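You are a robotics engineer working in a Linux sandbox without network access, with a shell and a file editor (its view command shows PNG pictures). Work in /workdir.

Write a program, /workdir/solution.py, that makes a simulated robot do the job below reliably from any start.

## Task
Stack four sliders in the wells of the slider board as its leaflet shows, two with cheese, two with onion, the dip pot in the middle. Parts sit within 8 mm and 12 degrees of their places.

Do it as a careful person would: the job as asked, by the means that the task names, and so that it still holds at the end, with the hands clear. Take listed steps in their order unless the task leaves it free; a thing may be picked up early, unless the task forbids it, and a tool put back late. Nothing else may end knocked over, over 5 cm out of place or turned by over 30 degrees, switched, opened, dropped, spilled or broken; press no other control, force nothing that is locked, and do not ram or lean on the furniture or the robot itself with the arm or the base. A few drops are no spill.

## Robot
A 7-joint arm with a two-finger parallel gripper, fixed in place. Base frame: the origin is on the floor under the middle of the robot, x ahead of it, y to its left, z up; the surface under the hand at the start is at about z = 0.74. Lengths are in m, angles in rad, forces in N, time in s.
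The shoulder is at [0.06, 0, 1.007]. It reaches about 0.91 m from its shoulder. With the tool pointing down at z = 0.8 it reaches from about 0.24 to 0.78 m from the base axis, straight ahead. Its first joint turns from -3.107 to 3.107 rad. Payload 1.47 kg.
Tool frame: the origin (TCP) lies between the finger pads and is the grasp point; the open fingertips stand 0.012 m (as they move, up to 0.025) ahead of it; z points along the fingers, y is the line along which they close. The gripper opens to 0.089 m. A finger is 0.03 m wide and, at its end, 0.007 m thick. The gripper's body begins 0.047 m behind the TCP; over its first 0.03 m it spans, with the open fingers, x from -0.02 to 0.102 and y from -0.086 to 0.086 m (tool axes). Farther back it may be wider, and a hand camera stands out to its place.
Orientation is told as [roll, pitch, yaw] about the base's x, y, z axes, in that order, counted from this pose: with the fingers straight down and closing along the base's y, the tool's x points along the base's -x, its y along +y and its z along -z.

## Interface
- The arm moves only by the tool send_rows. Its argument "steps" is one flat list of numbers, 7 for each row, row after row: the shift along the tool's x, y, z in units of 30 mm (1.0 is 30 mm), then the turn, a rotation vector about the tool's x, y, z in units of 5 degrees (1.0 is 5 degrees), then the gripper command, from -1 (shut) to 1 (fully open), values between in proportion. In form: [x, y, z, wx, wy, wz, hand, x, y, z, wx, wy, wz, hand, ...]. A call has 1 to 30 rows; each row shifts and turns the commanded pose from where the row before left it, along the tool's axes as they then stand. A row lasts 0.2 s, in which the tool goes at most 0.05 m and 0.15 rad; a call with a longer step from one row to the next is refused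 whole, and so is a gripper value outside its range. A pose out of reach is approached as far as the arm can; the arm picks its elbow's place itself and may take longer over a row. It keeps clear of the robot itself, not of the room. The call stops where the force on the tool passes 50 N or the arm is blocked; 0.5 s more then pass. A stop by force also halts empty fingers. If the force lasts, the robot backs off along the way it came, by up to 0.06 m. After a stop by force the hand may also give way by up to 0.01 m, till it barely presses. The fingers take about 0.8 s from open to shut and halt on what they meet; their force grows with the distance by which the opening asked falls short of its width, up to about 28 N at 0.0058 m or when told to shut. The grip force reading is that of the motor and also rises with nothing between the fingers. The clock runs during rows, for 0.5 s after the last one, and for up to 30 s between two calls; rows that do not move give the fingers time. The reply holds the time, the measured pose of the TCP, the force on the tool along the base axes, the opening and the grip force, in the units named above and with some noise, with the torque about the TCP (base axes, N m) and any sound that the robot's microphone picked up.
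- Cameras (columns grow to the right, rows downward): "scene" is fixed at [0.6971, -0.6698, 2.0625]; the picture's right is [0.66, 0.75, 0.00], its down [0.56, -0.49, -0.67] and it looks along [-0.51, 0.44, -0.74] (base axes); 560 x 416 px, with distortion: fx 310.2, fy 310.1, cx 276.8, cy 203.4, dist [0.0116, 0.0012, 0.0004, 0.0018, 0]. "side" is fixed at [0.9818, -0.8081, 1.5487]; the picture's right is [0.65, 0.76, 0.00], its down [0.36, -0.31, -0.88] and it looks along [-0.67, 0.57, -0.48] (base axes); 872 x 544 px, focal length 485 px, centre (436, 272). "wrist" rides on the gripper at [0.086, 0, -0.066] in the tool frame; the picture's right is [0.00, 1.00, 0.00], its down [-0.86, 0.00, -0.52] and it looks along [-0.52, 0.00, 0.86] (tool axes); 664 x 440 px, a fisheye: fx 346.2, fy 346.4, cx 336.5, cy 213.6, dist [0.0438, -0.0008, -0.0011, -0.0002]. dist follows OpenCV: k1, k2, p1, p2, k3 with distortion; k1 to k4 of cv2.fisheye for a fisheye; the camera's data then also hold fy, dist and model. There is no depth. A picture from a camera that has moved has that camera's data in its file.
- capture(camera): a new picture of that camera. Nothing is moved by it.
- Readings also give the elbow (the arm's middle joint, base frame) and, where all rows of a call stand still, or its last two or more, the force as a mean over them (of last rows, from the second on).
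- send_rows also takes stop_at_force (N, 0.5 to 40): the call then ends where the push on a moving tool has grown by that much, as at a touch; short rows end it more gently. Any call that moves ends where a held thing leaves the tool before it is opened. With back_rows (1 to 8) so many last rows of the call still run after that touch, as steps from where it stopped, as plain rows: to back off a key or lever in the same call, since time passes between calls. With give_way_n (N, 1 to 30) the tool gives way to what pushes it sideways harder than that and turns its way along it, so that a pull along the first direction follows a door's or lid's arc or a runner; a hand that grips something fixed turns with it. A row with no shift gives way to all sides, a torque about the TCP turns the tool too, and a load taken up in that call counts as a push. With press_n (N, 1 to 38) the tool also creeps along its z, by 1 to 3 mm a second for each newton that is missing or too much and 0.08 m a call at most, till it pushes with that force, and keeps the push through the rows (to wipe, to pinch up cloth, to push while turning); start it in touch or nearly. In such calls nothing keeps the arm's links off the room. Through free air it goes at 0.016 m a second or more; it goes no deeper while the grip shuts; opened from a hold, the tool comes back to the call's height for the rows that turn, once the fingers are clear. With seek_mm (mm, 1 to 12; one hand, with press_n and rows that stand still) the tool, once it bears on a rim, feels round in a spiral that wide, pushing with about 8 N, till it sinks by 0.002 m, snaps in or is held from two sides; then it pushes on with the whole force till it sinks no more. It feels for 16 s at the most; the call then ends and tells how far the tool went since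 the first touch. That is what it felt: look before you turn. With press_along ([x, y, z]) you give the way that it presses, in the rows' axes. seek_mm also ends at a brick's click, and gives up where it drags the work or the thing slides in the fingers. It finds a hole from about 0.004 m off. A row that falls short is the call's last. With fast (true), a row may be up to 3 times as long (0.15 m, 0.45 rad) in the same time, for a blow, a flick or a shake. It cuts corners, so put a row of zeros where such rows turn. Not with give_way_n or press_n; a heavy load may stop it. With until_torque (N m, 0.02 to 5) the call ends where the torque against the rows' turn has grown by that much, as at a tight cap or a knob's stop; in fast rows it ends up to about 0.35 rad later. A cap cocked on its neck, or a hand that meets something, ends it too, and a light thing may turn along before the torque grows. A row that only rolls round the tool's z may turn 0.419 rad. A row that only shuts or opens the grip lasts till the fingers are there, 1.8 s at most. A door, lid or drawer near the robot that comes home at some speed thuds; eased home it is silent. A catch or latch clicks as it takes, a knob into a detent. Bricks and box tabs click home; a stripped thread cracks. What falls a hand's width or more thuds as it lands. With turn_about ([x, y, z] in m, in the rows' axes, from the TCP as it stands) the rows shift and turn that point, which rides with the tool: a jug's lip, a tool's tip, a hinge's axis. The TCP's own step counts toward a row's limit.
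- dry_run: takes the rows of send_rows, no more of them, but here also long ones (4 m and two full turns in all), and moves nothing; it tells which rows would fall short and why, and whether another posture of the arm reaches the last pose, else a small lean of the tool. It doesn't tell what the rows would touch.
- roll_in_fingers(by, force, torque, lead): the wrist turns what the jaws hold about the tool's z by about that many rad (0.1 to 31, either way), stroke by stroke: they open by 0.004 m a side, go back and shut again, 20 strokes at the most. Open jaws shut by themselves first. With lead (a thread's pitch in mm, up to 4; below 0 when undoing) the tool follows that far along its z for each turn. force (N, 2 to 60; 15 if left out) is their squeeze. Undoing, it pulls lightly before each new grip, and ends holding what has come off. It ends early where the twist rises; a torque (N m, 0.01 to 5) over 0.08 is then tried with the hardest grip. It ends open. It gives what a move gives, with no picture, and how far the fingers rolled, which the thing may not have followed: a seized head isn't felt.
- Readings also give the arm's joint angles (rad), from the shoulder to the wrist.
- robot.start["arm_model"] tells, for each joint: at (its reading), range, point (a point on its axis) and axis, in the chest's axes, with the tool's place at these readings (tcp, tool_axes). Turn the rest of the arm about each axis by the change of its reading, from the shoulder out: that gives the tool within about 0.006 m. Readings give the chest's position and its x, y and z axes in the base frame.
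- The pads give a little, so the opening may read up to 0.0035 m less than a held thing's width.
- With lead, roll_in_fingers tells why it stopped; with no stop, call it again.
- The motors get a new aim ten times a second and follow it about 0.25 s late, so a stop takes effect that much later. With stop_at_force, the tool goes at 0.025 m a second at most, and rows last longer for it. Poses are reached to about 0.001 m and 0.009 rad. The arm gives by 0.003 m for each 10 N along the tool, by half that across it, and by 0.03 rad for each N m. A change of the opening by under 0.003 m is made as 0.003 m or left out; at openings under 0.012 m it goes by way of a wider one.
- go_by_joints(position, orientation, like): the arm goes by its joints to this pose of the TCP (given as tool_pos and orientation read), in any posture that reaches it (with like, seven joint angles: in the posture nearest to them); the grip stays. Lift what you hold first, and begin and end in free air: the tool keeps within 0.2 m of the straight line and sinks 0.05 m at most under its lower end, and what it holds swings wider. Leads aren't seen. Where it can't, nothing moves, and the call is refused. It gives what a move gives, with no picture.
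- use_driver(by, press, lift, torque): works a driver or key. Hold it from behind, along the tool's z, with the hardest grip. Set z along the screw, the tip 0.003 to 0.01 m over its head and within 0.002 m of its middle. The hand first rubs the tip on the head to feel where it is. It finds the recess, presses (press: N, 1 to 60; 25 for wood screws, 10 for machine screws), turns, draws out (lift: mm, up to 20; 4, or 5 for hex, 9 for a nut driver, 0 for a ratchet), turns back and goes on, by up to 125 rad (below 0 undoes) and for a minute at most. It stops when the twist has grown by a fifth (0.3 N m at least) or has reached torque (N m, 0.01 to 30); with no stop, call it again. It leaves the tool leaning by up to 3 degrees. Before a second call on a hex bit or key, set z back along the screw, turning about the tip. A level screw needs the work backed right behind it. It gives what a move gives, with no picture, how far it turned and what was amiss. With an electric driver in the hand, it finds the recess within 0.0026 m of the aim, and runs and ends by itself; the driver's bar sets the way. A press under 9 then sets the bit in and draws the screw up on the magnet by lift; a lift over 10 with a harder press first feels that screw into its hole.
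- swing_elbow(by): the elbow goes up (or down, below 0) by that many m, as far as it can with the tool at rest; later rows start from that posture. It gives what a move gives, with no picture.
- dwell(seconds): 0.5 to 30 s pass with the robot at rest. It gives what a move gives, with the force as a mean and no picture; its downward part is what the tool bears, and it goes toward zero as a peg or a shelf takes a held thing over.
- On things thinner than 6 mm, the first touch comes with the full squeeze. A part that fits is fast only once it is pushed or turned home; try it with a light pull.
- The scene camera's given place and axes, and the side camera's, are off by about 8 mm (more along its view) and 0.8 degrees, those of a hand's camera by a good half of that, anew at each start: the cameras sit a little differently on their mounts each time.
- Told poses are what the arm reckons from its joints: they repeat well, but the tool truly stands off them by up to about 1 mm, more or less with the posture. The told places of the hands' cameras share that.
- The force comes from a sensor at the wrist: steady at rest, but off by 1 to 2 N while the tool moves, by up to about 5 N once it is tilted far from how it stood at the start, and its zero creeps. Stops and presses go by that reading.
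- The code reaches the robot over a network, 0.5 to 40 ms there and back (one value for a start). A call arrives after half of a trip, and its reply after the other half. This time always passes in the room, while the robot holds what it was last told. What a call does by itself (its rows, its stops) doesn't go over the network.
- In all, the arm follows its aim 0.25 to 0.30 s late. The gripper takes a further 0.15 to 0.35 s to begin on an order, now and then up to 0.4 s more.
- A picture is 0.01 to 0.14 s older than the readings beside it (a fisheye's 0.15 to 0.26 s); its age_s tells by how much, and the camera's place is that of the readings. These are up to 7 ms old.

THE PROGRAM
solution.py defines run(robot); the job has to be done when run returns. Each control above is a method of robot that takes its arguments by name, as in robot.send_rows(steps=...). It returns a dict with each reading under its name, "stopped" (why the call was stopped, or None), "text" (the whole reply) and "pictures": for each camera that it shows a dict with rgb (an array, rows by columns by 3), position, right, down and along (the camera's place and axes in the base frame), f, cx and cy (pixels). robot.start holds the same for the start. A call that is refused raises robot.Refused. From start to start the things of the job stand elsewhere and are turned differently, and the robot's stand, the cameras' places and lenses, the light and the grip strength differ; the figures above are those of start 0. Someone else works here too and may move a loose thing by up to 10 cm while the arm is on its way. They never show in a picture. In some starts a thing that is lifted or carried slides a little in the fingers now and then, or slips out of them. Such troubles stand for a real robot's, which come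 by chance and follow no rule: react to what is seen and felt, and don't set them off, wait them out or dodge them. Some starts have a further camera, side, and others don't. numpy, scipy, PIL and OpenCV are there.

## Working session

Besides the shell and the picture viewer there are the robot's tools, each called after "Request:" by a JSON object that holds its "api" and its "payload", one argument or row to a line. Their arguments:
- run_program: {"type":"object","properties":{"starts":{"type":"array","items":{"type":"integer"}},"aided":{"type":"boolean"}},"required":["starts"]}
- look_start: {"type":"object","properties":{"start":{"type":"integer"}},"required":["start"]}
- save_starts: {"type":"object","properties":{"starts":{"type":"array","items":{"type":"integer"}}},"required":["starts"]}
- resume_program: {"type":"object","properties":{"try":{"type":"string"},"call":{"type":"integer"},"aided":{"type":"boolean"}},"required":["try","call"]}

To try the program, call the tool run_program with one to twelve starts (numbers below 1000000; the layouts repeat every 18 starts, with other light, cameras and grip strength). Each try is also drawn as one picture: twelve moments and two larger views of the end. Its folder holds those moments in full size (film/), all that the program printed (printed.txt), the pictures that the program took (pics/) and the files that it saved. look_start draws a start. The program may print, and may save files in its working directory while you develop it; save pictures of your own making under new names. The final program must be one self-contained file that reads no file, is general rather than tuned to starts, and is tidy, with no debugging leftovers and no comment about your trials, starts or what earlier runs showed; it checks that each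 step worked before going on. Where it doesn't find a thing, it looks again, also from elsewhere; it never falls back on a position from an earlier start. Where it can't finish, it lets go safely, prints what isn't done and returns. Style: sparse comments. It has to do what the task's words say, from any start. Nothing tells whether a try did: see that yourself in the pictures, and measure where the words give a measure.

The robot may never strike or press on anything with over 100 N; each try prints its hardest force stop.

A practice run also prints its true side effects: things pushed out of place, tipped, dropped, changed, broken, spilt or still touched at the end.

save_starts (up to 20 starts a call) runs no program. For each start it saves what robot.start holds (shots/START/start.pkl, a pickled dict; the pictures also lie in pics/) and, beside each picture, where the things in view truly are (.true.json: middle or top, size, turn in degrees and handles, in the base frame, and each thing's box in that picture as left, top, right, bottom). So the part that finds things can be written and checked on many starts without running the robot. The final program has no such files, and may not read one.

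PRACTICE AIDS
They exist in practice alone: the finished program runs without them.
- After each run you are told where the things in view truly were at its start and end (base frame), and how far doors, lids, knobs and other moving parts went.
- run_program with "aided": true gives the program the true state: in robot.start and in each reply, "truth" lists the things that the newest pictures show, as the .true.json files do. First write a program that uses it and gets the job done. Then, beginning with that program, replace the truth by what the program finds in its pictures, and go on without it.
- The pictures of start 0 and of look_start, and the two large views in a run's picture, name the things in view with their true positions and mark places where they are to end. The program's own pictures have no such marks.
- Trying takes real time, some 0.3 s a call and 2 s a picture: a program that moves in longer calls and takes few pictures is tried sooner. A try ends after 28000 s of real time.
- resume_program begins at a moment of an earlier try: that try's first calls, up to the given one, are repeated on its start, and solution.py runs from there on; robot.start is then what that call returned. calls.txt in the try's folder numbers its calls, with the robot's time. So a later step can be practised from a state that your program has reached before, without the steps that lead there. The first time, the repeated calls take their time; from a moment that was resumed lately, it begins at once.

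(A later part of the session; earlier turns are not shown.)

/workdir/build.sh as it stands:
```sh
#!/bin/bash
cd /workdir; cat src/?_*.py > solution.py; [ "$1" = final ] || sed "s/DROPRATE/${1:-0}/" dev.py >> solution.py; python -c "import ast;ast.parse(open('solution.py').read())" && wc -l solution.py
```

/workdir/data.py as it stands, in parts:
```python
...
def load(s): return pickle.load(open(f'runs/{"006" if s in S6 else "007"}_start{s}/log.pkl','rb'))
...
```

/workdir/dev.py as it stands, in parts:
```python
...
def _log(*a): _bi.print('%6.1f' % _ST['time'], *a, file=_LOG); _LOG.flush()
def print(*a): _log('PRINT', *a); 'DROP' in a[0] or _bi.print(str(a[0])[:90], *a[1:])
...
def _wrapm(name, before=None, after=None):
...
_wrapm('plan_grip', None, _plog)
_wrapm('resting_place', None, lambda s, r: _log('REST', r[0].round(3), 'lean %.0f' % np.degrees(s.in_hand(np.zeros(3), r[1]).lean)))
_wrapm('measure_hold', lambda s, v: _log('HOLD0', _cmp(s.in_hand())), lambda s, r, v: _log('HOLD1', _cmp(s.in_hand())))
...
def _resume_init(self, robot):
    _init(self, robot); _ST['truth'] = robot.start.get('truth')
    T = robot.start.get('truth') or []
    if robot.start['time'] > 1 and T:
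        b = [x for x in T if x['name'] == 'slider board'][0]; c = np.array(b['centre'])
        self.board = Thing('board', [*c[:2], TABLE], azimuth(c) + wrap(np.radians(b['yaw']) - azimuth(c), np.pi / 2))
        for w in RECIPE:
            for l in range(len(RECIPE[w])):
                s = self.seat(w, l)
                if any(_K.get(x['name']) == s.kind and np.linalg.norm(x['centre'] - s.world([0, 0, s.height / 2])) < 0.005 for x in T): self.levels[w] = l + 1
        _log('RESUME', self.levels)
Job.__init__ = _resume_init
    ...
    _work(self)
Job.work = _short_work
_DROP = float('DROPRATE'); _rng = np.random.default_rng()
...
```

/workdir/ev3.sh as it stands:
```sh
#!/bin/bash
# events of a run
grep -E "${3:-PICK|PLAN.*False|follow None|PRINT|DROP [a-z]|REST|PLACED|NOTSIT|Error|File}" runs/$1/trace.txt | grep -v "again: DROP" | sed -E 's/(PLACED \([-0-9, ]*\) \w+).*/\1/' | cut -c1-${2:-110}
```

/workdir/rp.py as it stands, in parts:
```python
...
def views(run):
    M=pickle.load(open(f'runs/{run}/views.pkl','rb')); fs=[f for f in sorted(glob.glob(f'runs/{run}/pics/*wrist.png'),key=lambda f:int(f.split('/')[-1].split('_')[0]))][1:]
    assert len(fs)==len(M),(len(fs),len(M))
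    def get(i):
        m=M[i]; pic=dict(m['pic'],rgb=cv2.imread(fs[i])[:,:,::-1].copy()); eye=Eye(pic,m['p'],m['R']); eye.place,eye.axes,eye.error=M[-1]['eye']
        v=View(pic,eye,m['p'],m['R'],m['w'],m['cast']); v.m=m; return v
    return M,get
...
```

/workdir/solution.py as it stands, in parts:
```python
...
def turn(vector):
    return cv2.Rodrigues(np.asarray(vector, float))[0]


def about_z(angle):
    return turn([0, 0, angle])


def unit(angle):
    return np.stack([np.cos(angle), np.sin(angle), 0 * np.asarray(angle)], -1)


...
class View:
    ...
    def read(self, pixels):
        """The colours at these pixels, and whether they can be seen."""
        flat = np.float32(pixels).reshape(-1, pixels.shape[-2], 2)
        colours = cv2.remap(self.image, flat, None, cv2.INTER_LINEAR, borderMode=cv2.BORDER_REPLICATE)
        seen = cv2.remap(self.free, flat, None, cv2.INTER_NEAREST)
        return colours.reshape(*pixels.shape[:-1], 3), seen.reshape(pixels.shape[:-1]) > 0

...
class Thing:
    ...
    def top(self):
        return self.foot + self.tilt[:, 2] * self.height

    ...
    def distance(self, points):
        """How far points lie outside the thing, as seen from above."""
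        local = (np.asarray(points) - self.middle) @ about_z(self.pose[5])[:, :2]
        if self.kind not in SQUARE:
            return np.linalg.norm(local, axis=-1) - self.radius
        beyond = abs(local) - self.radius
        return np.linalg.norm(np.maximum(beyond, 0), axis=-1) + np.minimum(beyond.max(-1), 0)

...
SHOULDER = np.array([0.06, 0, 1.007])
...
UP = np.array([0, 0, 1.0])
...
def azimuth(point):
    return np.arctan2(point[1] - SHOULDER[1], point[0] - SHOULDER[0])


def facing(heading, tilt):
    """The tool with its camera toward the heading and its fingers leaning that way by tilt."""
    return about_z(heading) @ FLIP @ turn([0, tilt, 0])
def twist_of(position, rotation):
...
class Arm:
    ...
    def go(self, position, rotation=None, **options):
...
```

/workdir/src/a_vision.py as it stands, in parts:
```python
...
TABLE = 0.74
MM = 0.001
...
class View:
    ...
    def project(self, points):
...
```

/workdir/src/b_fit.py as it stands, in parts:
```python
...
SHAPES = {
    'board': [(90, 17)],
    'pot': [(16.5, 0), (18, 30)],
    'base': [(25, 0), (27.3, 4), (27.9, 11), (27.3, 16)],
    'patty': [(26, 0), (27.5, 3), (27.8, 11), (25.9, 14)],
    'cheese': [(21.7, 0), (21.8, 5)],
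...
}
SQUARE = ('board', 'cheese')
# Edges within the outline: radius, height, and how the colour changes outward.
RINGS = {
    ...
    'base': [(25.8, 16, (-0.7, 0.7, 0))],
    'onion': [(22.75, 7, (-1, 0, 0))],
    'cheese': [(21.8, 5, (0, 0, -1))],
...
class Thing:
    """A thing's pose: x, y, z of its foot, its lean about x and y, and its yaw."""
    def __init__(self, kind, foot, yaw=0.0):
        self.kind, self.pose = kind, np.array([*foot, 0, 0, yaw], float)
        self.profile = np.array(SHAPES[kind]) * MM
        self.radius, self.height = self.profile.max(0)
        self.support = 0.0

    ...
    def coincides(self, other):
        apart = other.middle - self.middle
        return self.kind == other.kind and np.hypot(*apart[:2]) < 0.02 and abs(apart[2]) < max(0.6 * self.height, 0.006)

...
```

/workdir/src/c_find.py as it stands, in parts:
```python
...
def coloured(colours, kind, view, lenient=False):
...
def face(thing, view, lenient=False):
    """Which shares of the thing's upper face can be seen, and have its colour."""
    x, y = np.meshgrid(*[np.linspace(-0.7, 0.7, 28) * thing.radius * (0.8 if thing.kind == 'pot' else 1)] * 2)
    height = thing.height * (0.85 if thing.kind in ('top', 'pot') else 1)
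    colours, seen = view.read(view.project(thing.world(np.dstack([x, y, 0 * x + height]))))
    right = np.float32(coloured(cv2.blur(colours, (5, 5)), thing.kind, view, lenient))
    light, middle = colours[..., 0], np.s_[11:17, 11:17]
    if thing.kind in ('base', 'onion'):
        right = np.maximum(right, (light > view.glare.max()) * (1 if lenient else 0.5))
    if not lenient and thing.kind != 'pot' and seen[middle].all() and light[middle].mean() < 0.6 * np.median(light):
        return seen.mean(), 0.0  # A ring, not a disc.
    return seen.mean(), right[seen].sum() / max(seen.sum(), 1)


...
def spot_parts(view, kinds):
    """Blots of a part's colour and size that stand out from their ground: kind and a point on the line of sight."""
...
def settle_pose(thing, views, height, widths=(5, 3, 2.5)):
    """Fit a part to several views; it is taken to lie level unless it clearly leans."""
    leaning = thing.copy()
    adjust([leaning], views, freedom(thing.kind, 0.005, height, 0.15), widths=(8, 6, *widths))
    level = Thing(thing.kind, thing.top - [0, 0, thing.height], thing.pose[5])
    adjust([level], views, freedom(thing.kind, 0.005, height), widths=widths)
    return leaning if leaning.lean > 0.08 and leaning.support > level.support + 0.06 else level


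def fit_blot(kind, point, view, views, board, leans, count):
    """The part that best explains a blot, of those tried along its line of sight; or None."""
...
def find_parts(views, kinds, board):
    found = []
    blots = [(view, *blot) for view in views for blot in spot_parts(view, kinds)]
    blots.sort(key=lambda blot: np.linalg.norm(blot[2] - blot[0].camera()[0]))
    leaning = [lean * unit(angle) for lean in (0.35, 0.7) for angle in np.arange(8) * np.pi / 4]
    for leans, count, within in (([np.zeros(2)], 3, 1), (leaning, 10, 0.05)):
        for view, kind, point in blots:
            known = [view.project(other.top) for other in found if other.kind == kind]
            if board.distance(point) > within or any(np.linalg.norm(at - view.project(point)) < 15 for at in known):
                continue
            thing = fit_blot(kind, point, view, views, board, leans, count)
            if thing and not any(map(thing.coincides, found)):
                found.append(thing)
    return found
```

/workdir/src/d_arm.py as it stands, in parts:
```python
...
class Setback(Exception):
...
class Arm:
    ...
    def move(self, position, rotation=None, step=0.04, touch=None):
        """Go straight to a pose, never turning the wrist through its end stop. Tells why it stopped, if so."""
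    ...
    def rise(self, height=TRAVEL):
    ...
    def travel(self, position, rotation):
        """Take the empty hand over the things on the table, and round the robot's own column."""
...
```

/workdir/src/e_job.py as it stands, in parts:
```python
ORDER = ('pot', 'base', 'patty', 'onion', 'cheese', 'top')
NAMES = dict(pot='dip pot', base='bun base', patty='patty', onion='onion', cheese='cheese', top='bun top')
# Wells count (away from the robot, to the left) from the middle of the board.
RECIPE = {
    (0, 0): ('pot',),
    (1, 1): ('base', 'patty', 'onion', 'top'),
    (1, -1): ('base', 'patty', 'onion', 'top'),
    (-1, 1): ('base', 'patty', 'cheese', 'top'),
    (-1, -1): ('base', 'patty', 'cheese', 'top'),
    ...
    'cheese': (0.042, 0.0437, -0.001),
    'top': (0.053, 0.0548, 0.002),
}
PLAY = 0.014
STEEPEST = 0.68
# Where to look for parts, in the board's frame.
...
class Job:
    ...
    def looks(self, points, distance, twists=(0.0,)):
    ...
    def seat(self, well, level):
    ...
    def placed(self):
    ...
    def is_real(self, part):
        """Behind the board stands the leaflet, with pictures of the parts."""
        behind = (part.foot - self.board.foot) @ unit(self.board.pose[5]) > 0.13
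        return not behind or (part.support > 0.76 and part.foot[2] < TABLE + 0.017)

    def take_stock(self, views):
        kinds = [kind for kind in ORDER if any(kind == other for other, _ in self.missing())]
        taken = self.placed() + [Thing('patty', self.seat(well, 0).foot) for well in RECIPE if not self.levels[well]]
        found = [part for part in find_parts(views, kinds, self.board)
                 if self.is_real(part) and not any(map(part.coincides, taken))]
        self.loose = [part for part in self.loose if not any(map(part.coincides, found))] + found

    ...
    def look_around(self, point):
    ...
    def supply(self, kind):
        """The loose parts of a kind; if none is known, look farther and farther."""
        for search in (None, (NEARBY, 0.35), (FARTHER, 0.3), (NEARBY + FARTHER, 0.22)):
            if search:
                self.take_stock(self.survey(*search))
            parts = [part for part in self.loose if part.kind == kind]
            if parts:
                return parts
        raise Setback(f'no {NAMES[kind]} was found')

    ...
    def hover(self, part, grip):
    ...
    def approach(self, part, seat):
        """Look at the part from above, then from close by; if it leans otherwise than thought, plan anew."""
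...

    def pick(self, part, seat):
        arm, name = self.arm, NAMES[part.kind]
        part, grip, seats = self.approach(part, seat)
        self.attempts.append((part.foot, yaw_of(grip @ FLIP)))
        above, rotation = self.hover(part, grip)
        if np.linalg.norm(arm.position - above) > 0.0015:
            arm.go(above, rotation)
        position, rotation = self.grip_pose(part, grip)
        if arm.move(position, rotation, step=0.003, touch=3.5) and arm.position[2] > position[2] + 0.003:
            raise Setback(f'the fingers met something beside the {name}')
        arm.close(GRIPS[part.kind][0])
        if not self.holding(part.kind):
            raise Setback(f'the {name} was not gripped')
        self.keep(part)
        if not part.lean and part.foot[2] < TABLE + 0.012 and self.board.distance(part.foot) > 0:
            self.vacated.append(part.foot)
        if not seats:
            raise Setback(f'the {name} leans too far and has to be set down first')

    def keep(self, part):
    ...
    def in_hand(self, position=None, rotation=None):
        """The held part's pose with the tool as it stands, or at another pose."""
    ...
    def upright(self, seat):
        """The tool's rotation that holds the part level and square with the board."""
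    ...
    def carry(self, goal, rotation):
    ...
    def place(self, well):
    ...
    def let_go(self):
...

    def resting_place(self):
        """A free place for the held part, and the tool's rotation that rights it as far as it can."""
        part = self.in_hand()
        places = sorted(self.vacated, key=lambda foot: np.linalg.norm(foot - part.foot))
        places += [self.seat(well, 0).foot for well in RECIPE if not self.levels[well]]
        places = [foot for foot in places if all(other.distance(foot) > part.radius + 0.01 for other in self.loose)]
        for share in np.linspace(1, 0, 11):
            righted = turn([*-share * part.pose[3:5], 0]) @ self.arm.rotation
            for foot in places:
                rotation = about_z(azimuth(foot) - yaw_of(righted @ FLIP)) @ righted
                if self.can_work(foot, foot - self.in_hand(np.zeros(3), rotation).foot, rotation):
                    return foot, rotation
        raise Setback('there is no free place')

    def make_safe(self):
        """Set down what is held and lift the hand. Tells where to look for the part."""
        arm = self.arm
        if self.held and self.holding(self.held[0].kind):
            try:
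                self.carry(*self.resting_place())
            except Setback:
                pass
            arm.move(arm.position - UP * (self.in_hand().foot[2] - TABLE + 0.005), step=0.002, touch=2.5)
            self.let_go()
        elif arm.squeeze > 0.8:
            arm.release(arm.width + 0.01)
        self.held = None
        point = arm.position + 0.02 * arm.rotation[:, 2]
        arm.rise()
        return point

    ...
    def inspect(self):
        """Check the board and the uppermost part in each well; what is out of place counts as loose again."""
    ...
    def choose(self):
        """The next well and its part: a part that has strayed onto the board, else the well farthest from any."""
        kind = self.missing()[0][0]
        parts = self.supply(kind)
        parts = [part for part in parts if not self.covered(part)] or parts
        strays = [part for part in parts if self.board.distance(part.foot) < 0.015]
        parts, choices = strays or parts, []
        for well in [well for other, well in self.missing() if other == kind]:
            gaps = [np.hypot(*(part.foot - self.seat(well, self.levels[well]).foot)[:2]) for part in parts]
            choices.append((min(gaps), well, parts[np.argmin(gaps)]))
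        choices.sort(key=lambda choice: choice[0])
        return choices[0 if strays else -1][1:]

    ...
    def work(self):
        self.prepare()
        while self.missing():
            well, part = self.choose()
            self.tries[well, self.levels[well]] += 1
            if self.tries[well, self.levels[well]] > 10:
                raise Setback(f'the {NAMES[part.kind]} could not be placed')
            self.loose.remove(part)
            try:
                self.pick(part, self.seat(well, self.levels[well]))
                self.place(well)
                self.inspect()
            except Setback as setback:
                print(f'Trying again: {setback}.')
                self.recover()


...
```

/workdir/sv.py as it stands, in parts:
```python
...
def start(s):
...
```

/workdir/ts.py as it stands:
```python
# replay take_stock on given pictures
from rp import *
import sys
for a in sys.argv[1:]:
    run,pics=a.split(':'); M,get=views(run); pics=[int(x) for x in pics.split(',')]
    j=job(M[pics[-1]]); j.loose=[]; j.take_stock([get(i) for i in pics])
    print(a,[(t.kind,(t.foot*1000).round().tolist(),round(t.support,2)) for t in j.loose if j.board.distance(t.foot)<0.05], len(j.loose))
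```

```bash
cd /workdir; grep -nE "STOCK|PIC |PICK|PRINT|PLACED|NOTSIT" runs/037_start3/trace.txt | awk '{print}' | sed -E 's/ ERR.*//' | awk '$2>1030 || $1 ~ /:10[3-9]|:1[1-9][0-9][0-9]\./' | tail -n +1 | cut -d: -f2- | head -90 | cut -c1-100; python - <<'E'
import pickle,glob
s=pickle.load(open(glob.glob('/workdir/shots/42/start.pkl')[0],'rb'))
for j in s['arm_model']['joints'] if 'joints' in s['arm_model'] else s['arm_model'].items(): print(j)
E
```

```text
1006.0 PLACED (-1, -1) top [323.4, 361.7, 786.9] lean 0.0 sup 0.00
1008.8 PIC 145
1008.8 PICK top [7.9, 479.2, 743.8] lean 0.0 sup 0.97
1012.5 PIC 146
1017.5 PIC 147
1030.8 PRINT Trying again: DROP.
1038.2 PIC 148
1040.4 PIC 149
1040.4 STOCK top [273.4, 502.5, 756.7] lean 0.0 sup 0.93
1043.5 PIC 150
1043.5 PICK top [273.4, 502.5, 756.7] lean 0.0 sup 0.93
1046.3 PIC 151
1050.7 PIC 152
1061.5 PRINT Trying again: DROP.
1069.2 PIC 153
1072.3 PIC 154
1072.3 STOCK top [272.6, 499.6, 756.7] lean 0.0 sup 0.92
1076.2 PIC 155
1076.2 PICK top [272.6, 499.6, 756.7] lean 0.0 sup 0.92
1079.0 PIC 156
1083.5 PIC 157
1095.4 PIC 158
1102.4 PLACED (-1, 1) top [257.7, 442.1, 786.9] lean 0.0 sup 0.00
1105.3 PIC 159
1108.4 PIC 160
1111.2 PIC 161
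1114.0 PIC 162
1116.8 PIC 163
1120.3 PIC 164
1123.5 PIC 165
1123.5 STOCK top [259.4, 442.7, 764.2] lean 26.0 sup 0.71
1123.5 PICK top [259.4, 442.7, 764.2] lean 26.0 sup 0.71
1128.8 PIC 166
1133.7 PIC 167
1133.7 PRINT Trying again: the bun top is no longer where it was seen.
1137.7 PIC 168
1139.9 PIC 169
1143.0 PIC 170
1146.1 PIC 171
1148.9 PIC 172
1152.5 PIC 173
1156.0 PIC 174
1159.4 PIC 175
1162.6 PIC 176
1162.6 STOCK top [259.7, 442.9, 760.1] lean 6.7 sup 0.63
1162.6 PICK top [259.7, 442.9, 760.1] lean 6.7 sup 0.63
1167.6 PIC 177
1170.5 PIC 178
1174.7 PIC 179
1188.0 PIC 180
1194.1 PLACED (1, 1) top [338.2, 508.2, 788.9] lean 0.0 sup 0.00
1197.7 PIC 181
1197.7 NOTSIT (1, 1) 3
1200.5 PIC 182
1204.8 PIC 183
1204.8 NOTSIT (-1, 1) 3
1208.1 PIC 184
1211.5 PIC 185
1211.5 NOTSIT (-1, 1) 3
1211.5 NOTSIT (-1, 1) 3
1215.2 PIC 186
1218.2 PIC 187
1224.3 PIC 188
1227.2 PIC 189
1230.9 PIC 190
1234.3 PIC 191
1236.9 PIC 192
1240.9 PIC 193
1244.9 PIC 194
1248.2 PIC 195
1250.6 PIC 196
1253.5 PIC 197
1256.5 PIC 198
1260.1 PIC 199
1263.5 PIC 200
1266.0 PIC 201
1268.6 PIC 202
1271.8 PIC 203
1274.7 PIC 204
1278.2 PIC 205
1285.7 PIC 206
1288.8 PIC 207
1292.4 PIC 208
1295.9 PIC 209
1298.7 PIC 210
1301.7 PIC 211
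1304.3 PIC 212
1307.6 PIC 213
1310.0 PIC 214
1313.0 PIC 215
('at', [0.69761, 0.02862, 0.0384, 1.77901, -0.00175, 1.33396, -2.40524])
('range', [[-3.05433, 3.05433], [-2.02458, 2.05949], [-3.05433, 3.05433], [-0.05236, 3.15905], [-3.05433, 3.05433], [-1.65806, 3.10669], [-3.05433, 3.05433]])
('point', [[0.06, 0.0, 0.0], [0.06, 0.0, 0.0], [0.0664, 0.0054, 0.2929], [0.1053, 0.0406, 0.2914], [0.3655, 0.2763, 0.2864], [0.3655, 0.2763, 0.2864], [0.4219, 0.3274, 0.1894]])
('axis', [[0.0, 0.0, 1.0], [-0.6424, 0.7663, 0.0], [0.0219, 0.0184, 0.9996], [-0.6713, 0.7411, 0.0011], [0.7203, 0.6528, -0.2345], [-0.6716, 0.7409, -0.0005], [0.0004, -0.0003, -1.0]])
('slides', [False, False, False, False, False, False, False])
('tcp', [0.422, 0.3273, 0.0396])
('tool_axes', [[-1.0, 0.0, -0.0004], [0.0, 1.0, -0.0003], [0.0004, -0.0003, -1.0]])
```

View /workdir/start0/pics/000_side.png

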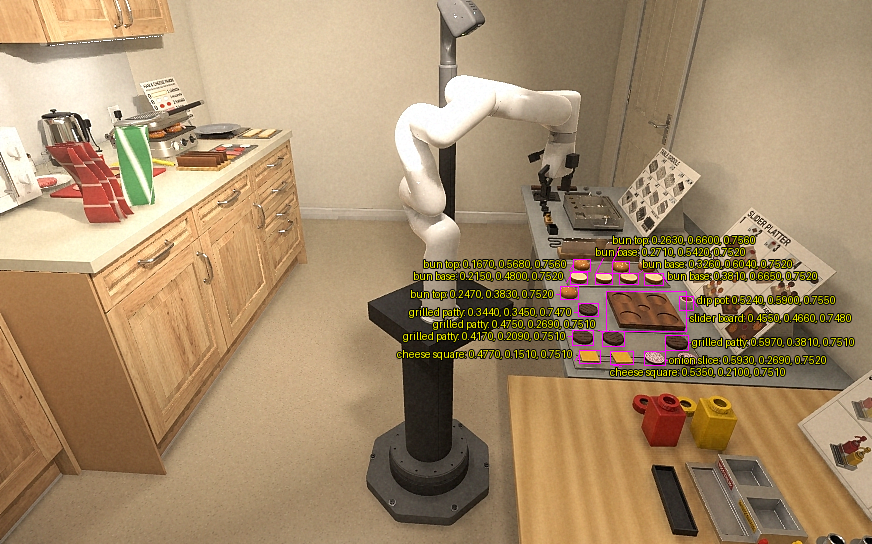

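```bash
cd /workdir; cp -r src bak/src_037; python - <<'E'
import re
def sub(f,a,b):
    s=open(f).read(); assert s.count(a)==1,(f,a,s.count(a)); open(f,'w').write(s.replace(a,b))
sub('src/e_job.py','''        """Behind the board stands the leaflet, with pictures of the parts."""
''','''        """No part lies within a stack; and behind the board stands the leaflet, with pictures of the parts."""
        if any(other.distance(part.middle) < 0 and part.top[2] < other.top[2] for other in self.placed()):
            return False
''')
sub('src/c_find.py','''    return leaning if leaning.lean > 0.08 and leaning.support > level.support + 0.06 else level
''','''    margin = 0.06 if thing.lean < 0.25 else -0.03
    return leaning if leaning.lean > 0.08 and leaning.support > level.support + margin else level
''')
E
python ts.py 037_start3:160,161,162,163,164,165 037_start3:171,172,173,174,175,176
cat src/[a-d]_*.py > solution.py; cat >> solution.py <<'E'
def run(robot):
    arm=Arm(robot)
    h=float(azimuth(arm.position))
    arm.go(SHOULDER+0.5*unit(h)-UP*0.1, facing(h,0))
    def dry(pos,R):
        rows=[];axes=arm.rotation;p=arm.position
        spin=twist_of(pos,R)-twist_of(p,axes); rest=Rotation.from_matrix(about_z(-spin)@R@axes.T).as_rotvec(); a0=axes
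        hi=np.array([*pos[:2],0.9])
        for s in np.arange(1,25)/24:
            f=about_z(spin*s)@turn(rest*s)@a0
            rows+=[*axes.T@(hi-p)/24/0.03,*np.degrees(Rotation.from_matrix(axes.T@f).as_rotvec())/5,1]; axes=f
        for k in range(4): rows+=[*axes.T@(pos-hi)/4/0.03,0,0,0,1]
        return robot.dry_run(steps=[float(x) for x in rows])['text']
    with open('dry.txt','w') as f:
      for r in (0.4,0.45,0.5,0.55,0.6,0.65,0.7,0.75):
        p=SHOULDER+r*unit(h); p[2]=0.79
        print(r,'high',dry(p,facing(h,1.28))[:260],file=f)
        p[2]=0.777
        print(r,'low',dry(p,facing(h+2.8,-0.68))[:260],file=f)
E
```

```text
037_start3:160,161,162,163,164,165 [] 0
037_start3:171,172,173,174,175,176 [] 0
```

Request:
{"api": "run_program", "payload": {
  "starts": [0],
  "aided": true
}}

```text
start 0: the program ran to its end; ended at 4 s after 17 calls; force stops 0; side effects: none; picture: runs/038_start0/film.png
truly, at the start (base frame, m): slider board middle [0.455, 0.466, 0.748], turned -46.0 degrees; dip pot middle [0.524, 0.59, 0.755], turned -137.0 degrees; bun base middle [0.215, 0.48, 0.752], turned 138.0 degrees; grilled patty middle [0.417, 0.209, 0.751], turned 136.0 degrees; cheese square middle [0.477, 0.151, 0.751], turned -44.0 degrees; bun top middle [0.167, 0.568, 0.756], turned -107.0 degrees; bun base middle [0.271, 0.542, 0.752], turned -152.0 degrees; grilled patty middle [0.475, 0.269, 0.751], turned 171.0 degrees; cheese square middle [0.535, 0.21, 0.751], turned -38.0 degrees; bun top middle [0.247, 0.383, 0.752], turned 52.0 degrees; bun base middle [0.326, 0.604, 0.752], turned -82.0 degrees; grilled patty middle [0.344, 0.345, 0.747], turned -94.0 degrees; onion slice middle [0.593, 0.269, 0.752], turned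 -32.0 degrees; bun top middle [0.263, 0.66, 0.756], turned -122.0 degrees; bun base middle [0.381, 0.665, 0.752], turned -12.0 degrees; grilled patty middle [0.597, 0.381, 0.751], turned -51.0 degrees
truly, at the end (base frame, m): slider board middle [0.455, 0.466, 0.748], turned -46.0 degrees; dip pot middle [0.524, 0.59, 0.755], turned -137.0 degrees; bun base middle [0.215, 0.48, 0.752], turned 138.0 degrees; grilled patty middle [0.417, 0.209, 0.751], turned 136.0 degrees; cheese square middle [0.477, 0.151, 0.751], turned -44.0 degrees; bun top middle [0.167, 0.568, 0.756], turned -107.0 degrees; bun base middle [0.271, 0.542, 0.752], turned -152.0 degrees; grilled patty middle [0.475, 0.269, 0.751], turned 171.0 degrees; cheese square middle [0.535, 0.21, 0.751], turned -38.0 degrees; bun top middle [0.247, 0.383, 0.752], turned 52.0 degrees; bun base middle [0.326, 0.604, 0.752], turned -82.0 degrees; grilled patty middle [0.344, 0.345, 0.747], turned -94.0 degrees; onion slice middle [0.593, 0.269, 0.752], turned -32.0 degrees; bun top middle [0.263, 0.66, 0.756], turned -122.0 degrees; bun base middle [0.381, 0.665, 0.752], turned -12.0 degrees; grilled patty middle [0.597, 0.381, 0.751], turned -51.0 degrees
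```

```bash
cd /workdir; cat $(ls -d runs/* | tail -1)/dry.txt
```

```text
0.4 high would fall short: row 25, 26, 27, 28 (row 25: joint 6 at its end (1 is at the shoulder); short by 0.014 m and 0.0 rad; another posture of the arm reaches the last pose)
0.4 low every row is in reach
0.45 high every row is in reach
0.45 low every row is in reach
0.5 high every row is in reach
0.5 low every row is in reach
0.55 high every row is in reach
0.55 low every row is in reach
0.6 high every row is in reach
0.6 low every row is in reach
0.65 high every row is in reach
0.65 low every row is in reach
0.7 high every row is in reach
0.7 low every row is in reach
0.75 high every row is in reach
0.75 low every row is in reach
```

```bash
cd /workdir; python - <<'E'
def sub(f,a,b,n=1):
    s=open(f).read(); assert s.count(a)==n,(f,a,s.count(a)); open(f,'w').write(s.replace(a,b))
b,c,e='src/b_fit.py','src/c_find.py','src/e_job.py'
sub(b,'''SQUARE = ('board', 'cheese')
''','''SHAPES.update({f'upturned {bun}': [(radius, SHAPES[bun][-1][1] - height) for radius, height in SHAPES[bun][::-1]]
               for bun in ('base', 'top')})
# A bun that has landed upside down has the colours of the other half.
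UPTURNED = {'upturned base': 'top', 'upturned top': 'base'}
SQUARE = ('board', 'cheese')
''')
sub(b,'''    'onion': [(22.75''','''    'upturned top': [(25.5, 25, (-0.7, 0.7, 0))],
    'onion': [(22.75''')
sub(b,'''        self.profile = np.array(SHAPES[kind]) * MM
''','''        self.look, self.profile = UPTURNED.get(kind, kind), np.array(SHAPES[kind]) * MM
''')
sub(b,"return self.kind == other.kind and np.hypot","return self.look == other.look and np.hypot")
sub(c,"coloured(cv2.blur(colours, (5, 5)), thing.kind, view, lenient)","coloured(cv2.blur(colours, (5, 5)), thing.look, view, lenient)")
sub(c,"    if thing.kind in ('base', 'onion'):","    if thing.look in ('base', 'onion'):")
sub(c,'''    blots = [(view, *blot) for view in views for blot in spot_parts(view, kinds)]
''','''    looks = {kind: UPTURNED.get(kind, kind) for kind in kinds}
    blots = [(view, *blot) for view in views for blot in spot_parts(view, dict.fromkeys(looks.values()))]
''')
sub(c,'''        for view, kind, point in blots:
            known = [view.project(other.top) for other in found if other.kind == kind]
''','''        for view, look, point in blots:
            known = [view.project(other.top) for other in found if other.look == look]
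''')
sub(c,'''            thing = fit_blot(kind, point, view, views, board, leans, count)
''','''            fits = [fit_blot(kind, point, view, views, board, leans, count) for kind in kinds if looks[kind] == look]
            thing = max(filter(None, fits), key=lambda fit: fit.support - 0.05 * (fit.kind in UPTURNED), default=None)
''')
sub(e,'''cheese='cheese', top='bun top')
''','''cheese='cheese', top='bun top')
NAMES.update(dict.fromkeys(UPTURNED, 'upturned bun'))
''')
sub(e,'''    'top': (0.053, 0.0548, 0.002),
''','''    'top': (0.053, 0.0548, 0.002),
    'upturned base': (0.053, 0.0548, 0.005),
    'upturned top': (0.053, 0.0548, 0.011),
''')
sub(e,'''        taken = self.placed() + [Thing''','''        kinds += [kind for kind in UPTURNED if kinds and kind == f'upturned {kinds[0]}']
        taken = self.placed() + [Thing''')
sub(e,"parts = [part for part in self.loose if part.kind == kind]","parts = [part for part in self.loose if part.kind in (kind, f'upturned {kind}')]")
sub(e,'''    def pick(self, part, seat):
        arm, name = self.arm, NAMES[part.kind]
        part, grip, seats = self.approach(part, seat)
        self.attempts''','''    def grasp(self, part, grip):
        arm, name = self.arm, NAMES[part.kind]
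        self.attempts''')
sub(e,'''        self.keep(part)
        if not part.lean and''','''        self.keep(part)

    def pick(self, part, seat):
        part, grip, seats = self.approach(part, seat)
        self.grasp(part, grip)
        if not part.lean and''')
sub(e,"raise Setback(f'the {name} leans too far","raise Setback(f'the {NAMES[part.kind]} leans too far")
sub(e,'''    def resting_place(self):
        """A free place for the held part, and the tool's rotation that rights it as far as it can."""
        part = self.in_hand()
        places = sorted(self.vacated, key=lambda foot: np.linalg.norm(foot - part.foot))
        places += [self.seat(well, 0).foot for well in RECIPE if not self.levels[well]]
        places = [foot for foot in places if all(other.distance(foot) > part.radius + 0.01 for other in self.loose)]
''','''    def set_down(self):
        """Lower the held part till it touches, and let go. Gives the part as it then lies."""
        self.arm.move(self.arm.position - UP * (self.in_hand().foot[2] - TABLE + 0.005), step=0.002, touch=2.5)
        part = self.in_hand()
        self.let_go()
        return part

    def free_places(self):
        part = self.in_hand()
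        places = sorted(self.vacated, key=lambda foot: np.linalg.norm(foot - part.foot))
        places += [self.seat(well, 0).foot for well in RECIPE if not self.levels[well]]
        return [foot for foot in places if all(other.distance(foot) > part.radius + 0.01 for other in self.loose)]

    def resting_place(self, places):
        """One of these places for the held part, and the tool's rotation that rights it as far as it can."""
        part = self.in_hand()
''')
sub(e,'''                self.carry(*self.resting_place())
            except Setback:
                pass
            arm.move(arm.position - UP * (self.in_hand().foot[2] - TABLE + 0.005), step=0.002, touch=2.5)
            self.let_go()
''','''                self.carry(*self.resting_place(self.free_places()))
            except Setback:
                pass
            self.set_down()
''')
sub(e,'''    def make_safe(self):
''','''    def turning_place(self):
        """The free place and the heading that leave most room for the hand to lie low on the robot's side."""
        options = []
        for foot in self.free_places():
            radius = np.hypot(*(foot - SHOULDER)[:2])
            for heading in azimuth(foot) + np.array([-0.3, 0.3]):
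                lane = foot - np.outer(np.linspace(0, 0.3, 16), unit(heading))
                room = min(other.distance(lane).min() for other in (self.board, *self.placed(), *self.loose))
                if 0.46 < radius < 0.72 and room > 0.035:
                    options.append((min(room, 0.09) - 0.1 * radius, foot, heading))
        if not options:
            raise Setback('there is no room to turn the bun over')
        return max(options, key=lambda option: option[0])[1:]

    def turn_over(self):
        """Grip the bun anew with the tool leaning one way, swing it to the other, and let the bun tip upright."""
        arm = self.arm
        foot, heading = self.turning_place()
        self.carry(*self.resting_place([foot]))
        part = self.set_down()
        part, grip = Thing(part.kind, part.foot), facing(heading + np.pi, -STEEPEST)
        arm.travel(*self.hover(part, grip))
        arm.go(*self.hover(part, grip), step=0.005, touch=4)
        self.grasp(part, grip)
        arm.rise()
        arm.go(arm.position, facing(heading, 1.27))
        arm.go(np.array([*foot[:2], TABLE + 0.055]), step=0.005, touch=3)
        self.let_go()
        self.look_around(foot)

    def make_safe(self):
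''')
sub(e,'''        parts, choices = strays or parts, []
''','''        parts, choices = strays or [part for part in parts if part.kind == kind] or parts, []
''')
sub(e,'''                self.place(well)
                self.inspect()
''','''                if part.kind in UPTURNED:
                    self.turn_over()
                else:
                    self.place(well)
                self.inspect()
''')
sub('dev.py',"_wrapm('resting_place', None, lambda s, r:","_wrapm('turning_place', None, lambda s, r: _log('TURNAT', r[0].round(3), r[1] - azimuth(r[0])))\n_wrapm('resting_place', None, lambda s, r, *a:")
E
python ts.py 037_start0:112,113 037_start3:129,130; grep -n "813\.\|81[4-9]\.\|82[0-3]\." runs/037_start0/calls.txt | head -20
```

```text
037_start0:112,113 [('upturned top', [407.0, 659.0, 744.0], np.float64(0.89))] 2
037_start3:129,130 [] 3
606:606 813.7 s send_rows
607:607 814.9 s send_rows
608:608 815.9 s dwell
609:609 816.9 s dwell
610:610 817.9 s dwell
611:611 819.0 s dwell
612:612 819.9 s send_rows
613:613 821.2 s send_rows
614:614 822.2 s dwell
615:615 822.3 s capture
```

```bash
cd /workdir; sed -i 's/ if j.board.distance(t.foot)<0.05\]/]/; s/round(t.support,2)/round(float(t.support),2),round(float(np.degrees(t.lean)))/' ts.py; python ts.py 037_start0:112,113 037_start3:129,130; ./build.sh; grep -n " 90[0-4]\.[0-9] s" runs/037_start3/calls.txt
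```

```text
037_start0:112,113 [('upturned top', [407.0, 659.0, 744.0], 0.89, 0), ('top', [261.0, 660.0, 742.0], 0.99, 0)] 2
037_start3:129,130 [('upturned top', [272.0, 579.0, 744.0], 0.88, 0), ('top', [129.0, 592.0, 744.0], 0.97, 0), ('top', [78.0, 535.0, 752.0], 0.98, 5)] 3
1273 solution.py
685:685 900.3 s dwell
686:686 901.3 s dwell
687:687 902.5 s send_rows
688:688 904.3 s send_rows
```

Request:
{"api": "resume_program", "payload": {
  "try": "037_start0",
  "call": 613,
  "aided": true
}}

```text
start 0: the program crashed; ended at 821 s after 0 calls; force stops 0; side effects: none; picture: runs/039_start0/film.png
truly, at the start (base frame, m): slider board middle [0.455, 0.466, 0.748], turned -46.0 degrees; dip pot middle [0.524, 0.59, 0.755], turned -137.0 degrees; bun base middle [0.215, 0.48, 0.752], turned 138.0 degrees; grilled patty middle [0.417, 0.209, 0.751], turned 136.0 degrees; cheese square middle [0.477, 0.151, 0.751], turned -44.0 degrees; bun top middle [0.167, 0.568, 0.756], turned -107.0 degrees; bun base middle [0.271, 0.542, 0.752], turned -152.0 degrees; grilled patty middle [0.475, 0.269, 0.751], turned 171.0 degrees; cheese square middle [0.535, 0.21, 0.751], turned -38.0 degrees; bun top middle [0.247, 0.383, 0.752], turned 52.0 degrees; bun base middle [0.326, 0.604, 0.752], turned -82.0 degrees; grilled patty middle [0.344, 0.345, 0.747], turned -94.0 degrees; onion slice middle [0.593, 0.269, 0.752], turned -32.0 degrees; bun top middle [0.263, 0.66, 0.756], turned -122.0 degrees; bun base middle [0.381, 0.665, 0.752], turned -12.0 degrees; grilled patty middle [0.597, 0.381, 0.751], turned -51.0 degrees
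truly, at the end (base frame, m): slider board middle [0.466, 0.525, 0.748], turned -46.0 degrees; dip pot middle [0.466, 0.524, 0.767], turned -147.0 degrees; bun base middle [0.393, 0.527, 0.76], turned 110.0 degrees; grilled patty middle [0.466, 0.453, 0.775], turned 135.0 degrees; cheese square middle [0.393, 0.526, 0.784], turned -46.0 degrees; bun top middle [0.167, 0.568, 0.756], turned -107.0 degrees; bun base middle [0.467, 0.599, 0.76], turned 130.0 degrees; grilled patty middle [0.539, 0.524, 0.775], turned -177.0 degrees; cheese square middle [0.464, 0.45, 0.784], turned -46.0 degrees; bun top middle [0.247, 0.383, 0.752], turned 52.0 degrees; bun base middle [0.466, 0.452, 0.76], turned -89.0 degrees; grilled patty middle [0.467, 0.598, 0.775], turned -100.0 degrees; onion slice middle [0.539, 0.524, 0.785], turned -14.0 degrees; bun top middle [0.263, 0.66, 0.756], turned -122.0 degrees; bun base middle [0.539, 0.525, 0.76], turned -32.0 degrees; grilled patty middle [0.391, 0.525, 0.775], turned 28.0 degrees
Traceback (most recent call last):
  File "solution.py", line 1231, in run
    try: _run(robot)
         ~~~~^^^^^^^
  File "solution.py", line 1149, in run
    job = Job(robot)
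  File "solution.py", line 1236, in _resume_init
    _init(self, robot); _ST['truth'] = robot.start.get('truth')
    ~~~~~^^^^^^^^^^^^^
  File "solution.py", line 672, in __init__
    self.eye = Eye(robot.start['pictures']['wrist'], self.arm.position, self.arm.rotation)
                   ~~~~~~~~~~~~~~~~~~~~~~~^^^^^^^^^
KeyError: 'wrist'
```

```bash
cd /workdir; cat > vac.py <<'E'
import pickle,sys
M=pickle.load(open(f'runs/{sys.argv[1]}/views.pkl','rb'))
L=[m for m in M if m['loose']][0]['loose']
open('vac.txt','w').write('_VAC = %r\n'%[p[:3].round(4).tolist() for k,p in L])
E
python vac.py 037_start0; cat vac.txt
sed -i 's|>> solution.py; python|>> solution.py; [ "$1" = final ] \|\| cat vac.txt >> solution.py; python|' build.sh
sed -i "s|        _log('RESUME', self.levels)|        _log('RESUME', self.levels); self.vacated = [np.array(p) for p in _VAC]|" dev.py; ./build.sh; grep -n capture runs/037_start3/calls.txt | grep -E " 90[0-9]\."
```

```text
_VAC = [[0.5344, 0.2097, 0.7493], [0.3435, 0.3462, 0.7448], [0.5922, 0.2692, 0.7494], [0.1659, 0.5678, 0.7441], [0.3808, 0.6653, 0.7439], [0.3222, 0.7303, 0.744], [0.6499, 0.3286, 0.749], [0.27, 0.5413, 0.7436], [0.2146, 0.4795, 0.7442], [0.2629, 0.6594, 0.7445], [0.4743, 0.2682, 0.7445], [0.3255, 0.6034, 0.744], [0.5961, 0.3805, 0.7439], [0.4767, 0.1501, 0.7491], [0.2462, 0.383, 0.7412], [0.4165, 0.2086, 0.7443]]
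1274 solution.py
690:690 905.3 s capture
693:693 907.7 s capture
```

Request:
{"api": "resume_program", "payload": {
  "try": "037_start0",
  "call": 615,
  "aided": true
}}

```text
start 0: the program ran to its end; ended at 897 s after 59 calls; force stops 0; side effects: none; picture: runs/040_start0/film.png
truly, at the start (base frame, m): slider board middle [0.455, 0.466, 0.748], turned -46.0 degrees; dip pot middle [0.524, 0.59, 0.755], turned -137.0 degrees; bun base middle [0.215, 0.48, 0.752], turned 138.0 degrees; grilled patty middle [0.417, 0.209, 0.751], turned 136.0 degrees; cheese square middle [0.477, 0.151, 0.751], turned -44.0 degrees; bun top middle [0.167, 0.568, 0.756], turned -107.0 degrees; bun base middle [0.271, 0.542, 0.752], turned -152.0 degrees; grilled patty middle [0.475, 0.269, 0.751], turned 171.0 degrees; cheese square middle [0.535, 0.21, 0.751], turned -38.0 degrees; bun top middle [0.247, 0.383, 0.752], turned 52.0 degrees; bun base middle [0.326, 0.604, 0.752], turned -82.0 degrees; grilled patty middle [0.344, 0.345, 0.747], turned -94.0 degrees; onion slice middle [0.593, 0.269, 0.752], turned -32.0 degrees; bun top middle [0.263, 0.66, 0.756], turned -122.0 degrees; bun base middle [0.381, 0.665, 0.752], turned -12.0 degrees; grilled patty middle [0.597, 0.381, 0.751], turned -51.0 degrees
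truly, at the end (base frame, m): slider board middle [0.466, 0.525, 0.748], turned -46.0 degrees; dip pot middle [0.466, 0.524, 0.767], turned -147.0 degrees; bun base middle [0.393, 0.527, 0.76], turned 110.0 degrees; grilled patty middle [0.466, 0.453, 0.775], turned 135.0 degrees; cheese square middle [0.393, 0.526, 0.784], turned -46.0 degrees; bun top middle [0.167, 0.568, 0.756], turned -107.0 degrees; bun base middle [0.467, 0.599, 0.76], turned 131.0 degrees; grilled patty middle [0.539, 0.524, 0.775], turned -177.0 degrees; cheese square middle [0.464, 0.45, 0.784], turned -46.0 degrees; bun top middle [0.247, 0.383, 0.752], turned 52.0 degrees; bun base middle [0.466, 0.452, 0.76], turned -89.0 degrees; grilled patty middle [0.467, 0.598, 0.775], turned -99.0 degrees; onion slice middle [0.539, 0.524, 0.785], turned -14.0 degrees; bun top middle [0.263, 0.66, 0.756], turned -122.0 degrees; bun base middle [0.539, 0.525, 0.76], turned -32.0 degrees; grilled patty middle [0.391, 0.525, 0.775], turned 28.0 degrees
Stopping: DEV END.
Not done: 4 x bun top
```

```bash
cd /workdir; ./ev3.sh 040_start0 130 'RESUME|STOCK|PICK|PRINT|PLACE|NOTSIT'
```

```text
 822.3 RESUME {(0, 0): 1, (1, 1): 2, (1, -1): 3, (-1, 1): 3, (-1, -1): 3}
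 862.6 STOCK top [165.7, 567.8, 740.3] lean 0.0 sup 0.96 ERR [-1.3, -0.2, -3.2] tilt 0
 862.6 STOCK top [262.6, 659.3, 740.4] lean 0.0 sup 0.96 ERR [-0.4, -0.7, -3.1] tilt 0
 862.6 STOCK onion [466.9, 598.9, 777.8] lean 0.0 sup 0.73 ERR [-72.1, 74.9, -3.7] tilt 0
 862.6 STOCK top [245.8, 382.8, 736.7] lean 0.0 sup 0.97 ERR [-1.2, -0.2, -2.8] tilt 0
 862.6 PICK onion [466.9, 598.9, 777.8] lean 0.0 sup 0.73 ERR [-72.1, 74.9, -3.7] tilt 0
 883.6 PLACE (1, 1) onion [466.7, 598.1, 778.6] lean 0.0 sup 0.00 ERR [-72.3, 74.1, -2.9] tilt 0
 894.3 PLACED (1, 1) onion
 896.6 PRINT Stopping: DEV END.
 896.6 PRINT Not done: 4 x bun top
```

```bash
cd /workdir; sed -i "s|        _log('RESUME', self.levels);|        if self.levels[-1, -1] >= 3 or self.levels[-1, 1] >= 3: self.levels[1, 1] = max(self.levels[1, 1], 3); self.levels[1, -1] = max(self.levels[1, -1], 3)\n        _log('RESUME', self.levels);|; s|^Job.work = _short_work|if False: Job.work = _short_work|" dev.py; ./build.sh
```

```text
1275 solution.py
```

Request:
{"api": "resume_program", "payload": {
  "try": "037_start0",
  "call": 615,
  "aided": true
}}

```text
start 0: the program ran to its end; ended at 1873 s after 569 calls; force stops 0; side effects: none; picture: runs/041_start0/film.png
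truly, at the start (base frame, m): slider board middle [0.455, 0.466, 0.748], turned -46.0 degrees; dip pot middle [0.524, 0.59, 0.755], turned -137.0 degrees; bun base middle [0.215, 0.48, 0.752], turned 138.0 degrees; grilled patty middle [0.417, 0.209, 0.751], turned 136.0 degrees; cheese square middle [0.477, 0.151, 0.751], turned -44.0 degrees; bun top middle [0.167, 0.568, 0.756], turned -107.0 degrees; bun base middle [0.271, 0.542, 0.752], turned -152.0 degrees; grilled patty middle [0.475, 0.269, 0.751], turned 171.0 degrees; cheese square middle [0.535, 0.21, 0.751], turned -38.0 degrees; bun top middle [0.247, 0.383, 0.752], turned 52.0 degrees; bun base middle [0.326, 0.604, 0.752], turned -82.0 degrees; grilled patty middle [0.344, 0.345, 0.747], turned -94.0 degrees; onion slice middle [0.593, 0.269, 0.752], turned -32.0 degrees; bun top middle [0.263, 0.66, 0.756], turned -122.0 degrees; bun base middle [0.381, 0.665, 0.752], turned -12.0 degrees; grilled patty middle [0.597, 0.381, 0.751], turned -51.0 degrees
truly, at the end (base frame, m): slider board middle [0.466, 0.525, 0.748], turned -46.0 degrees; dip pot middle [0.466, 0.524, 0.767], turned -147.0 degrees; bun base middle [0.393, 0.527, 0.76], turned 110.0 degrees; grilled patty middle [0.466, 0.453, 0.775], turned 135.0 degrees; cheese square middle [0.393, 0.526, 0.784], turned -46.0 degrees; bun top middle [0.469, 0.6, 0.801], turned -143.0 degrees; bun base middle [0.467, 0.599, 0.76], turned 130.0 degrees; grilled patty middle [0.539, 0.524, 0.775], turned -177.0 degrees; cheese square middle [0.464, 0.45, 0.784], turned -46.0 degrees; bun top middle [0.466, 0.453, 0.799], turned 32.0 degrees; bun base middle [0.466, 0.452, 0.76], turned -89.0 degrees; grilled patty middle [0.467, 0.598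, 0.775], turned -100.0 degrees; onion slice middle [0.539, 0.524, 0.785], turned -14.0 degrees; bun top middle [0.542, 0.525, 0.801], turned 152.0 degrees; bun base middle [0.539, 0.525, 0.76], turned -32.0 degrees; grilled patty middle [0.391, 0.525, 0.775], turned 28.0 degrees
Trying again: the bun top slipped out of the fingers.
Trying again: the arm was held up (None).
Trying again: the arm was held up (None).
Trying again: the arm was held up (None).
Trying again: the arm was held up (stopped in row 5: the held thing left the tool; the com
Trying again: the arm was held up (None).
Trying again: the arm was held up (None).
Trying again: the arm was held up (stopped in row 5: the held thing left the tool; the com
Stopping: the upturned bun could not be placed.
Not done: 1 x bun top
```

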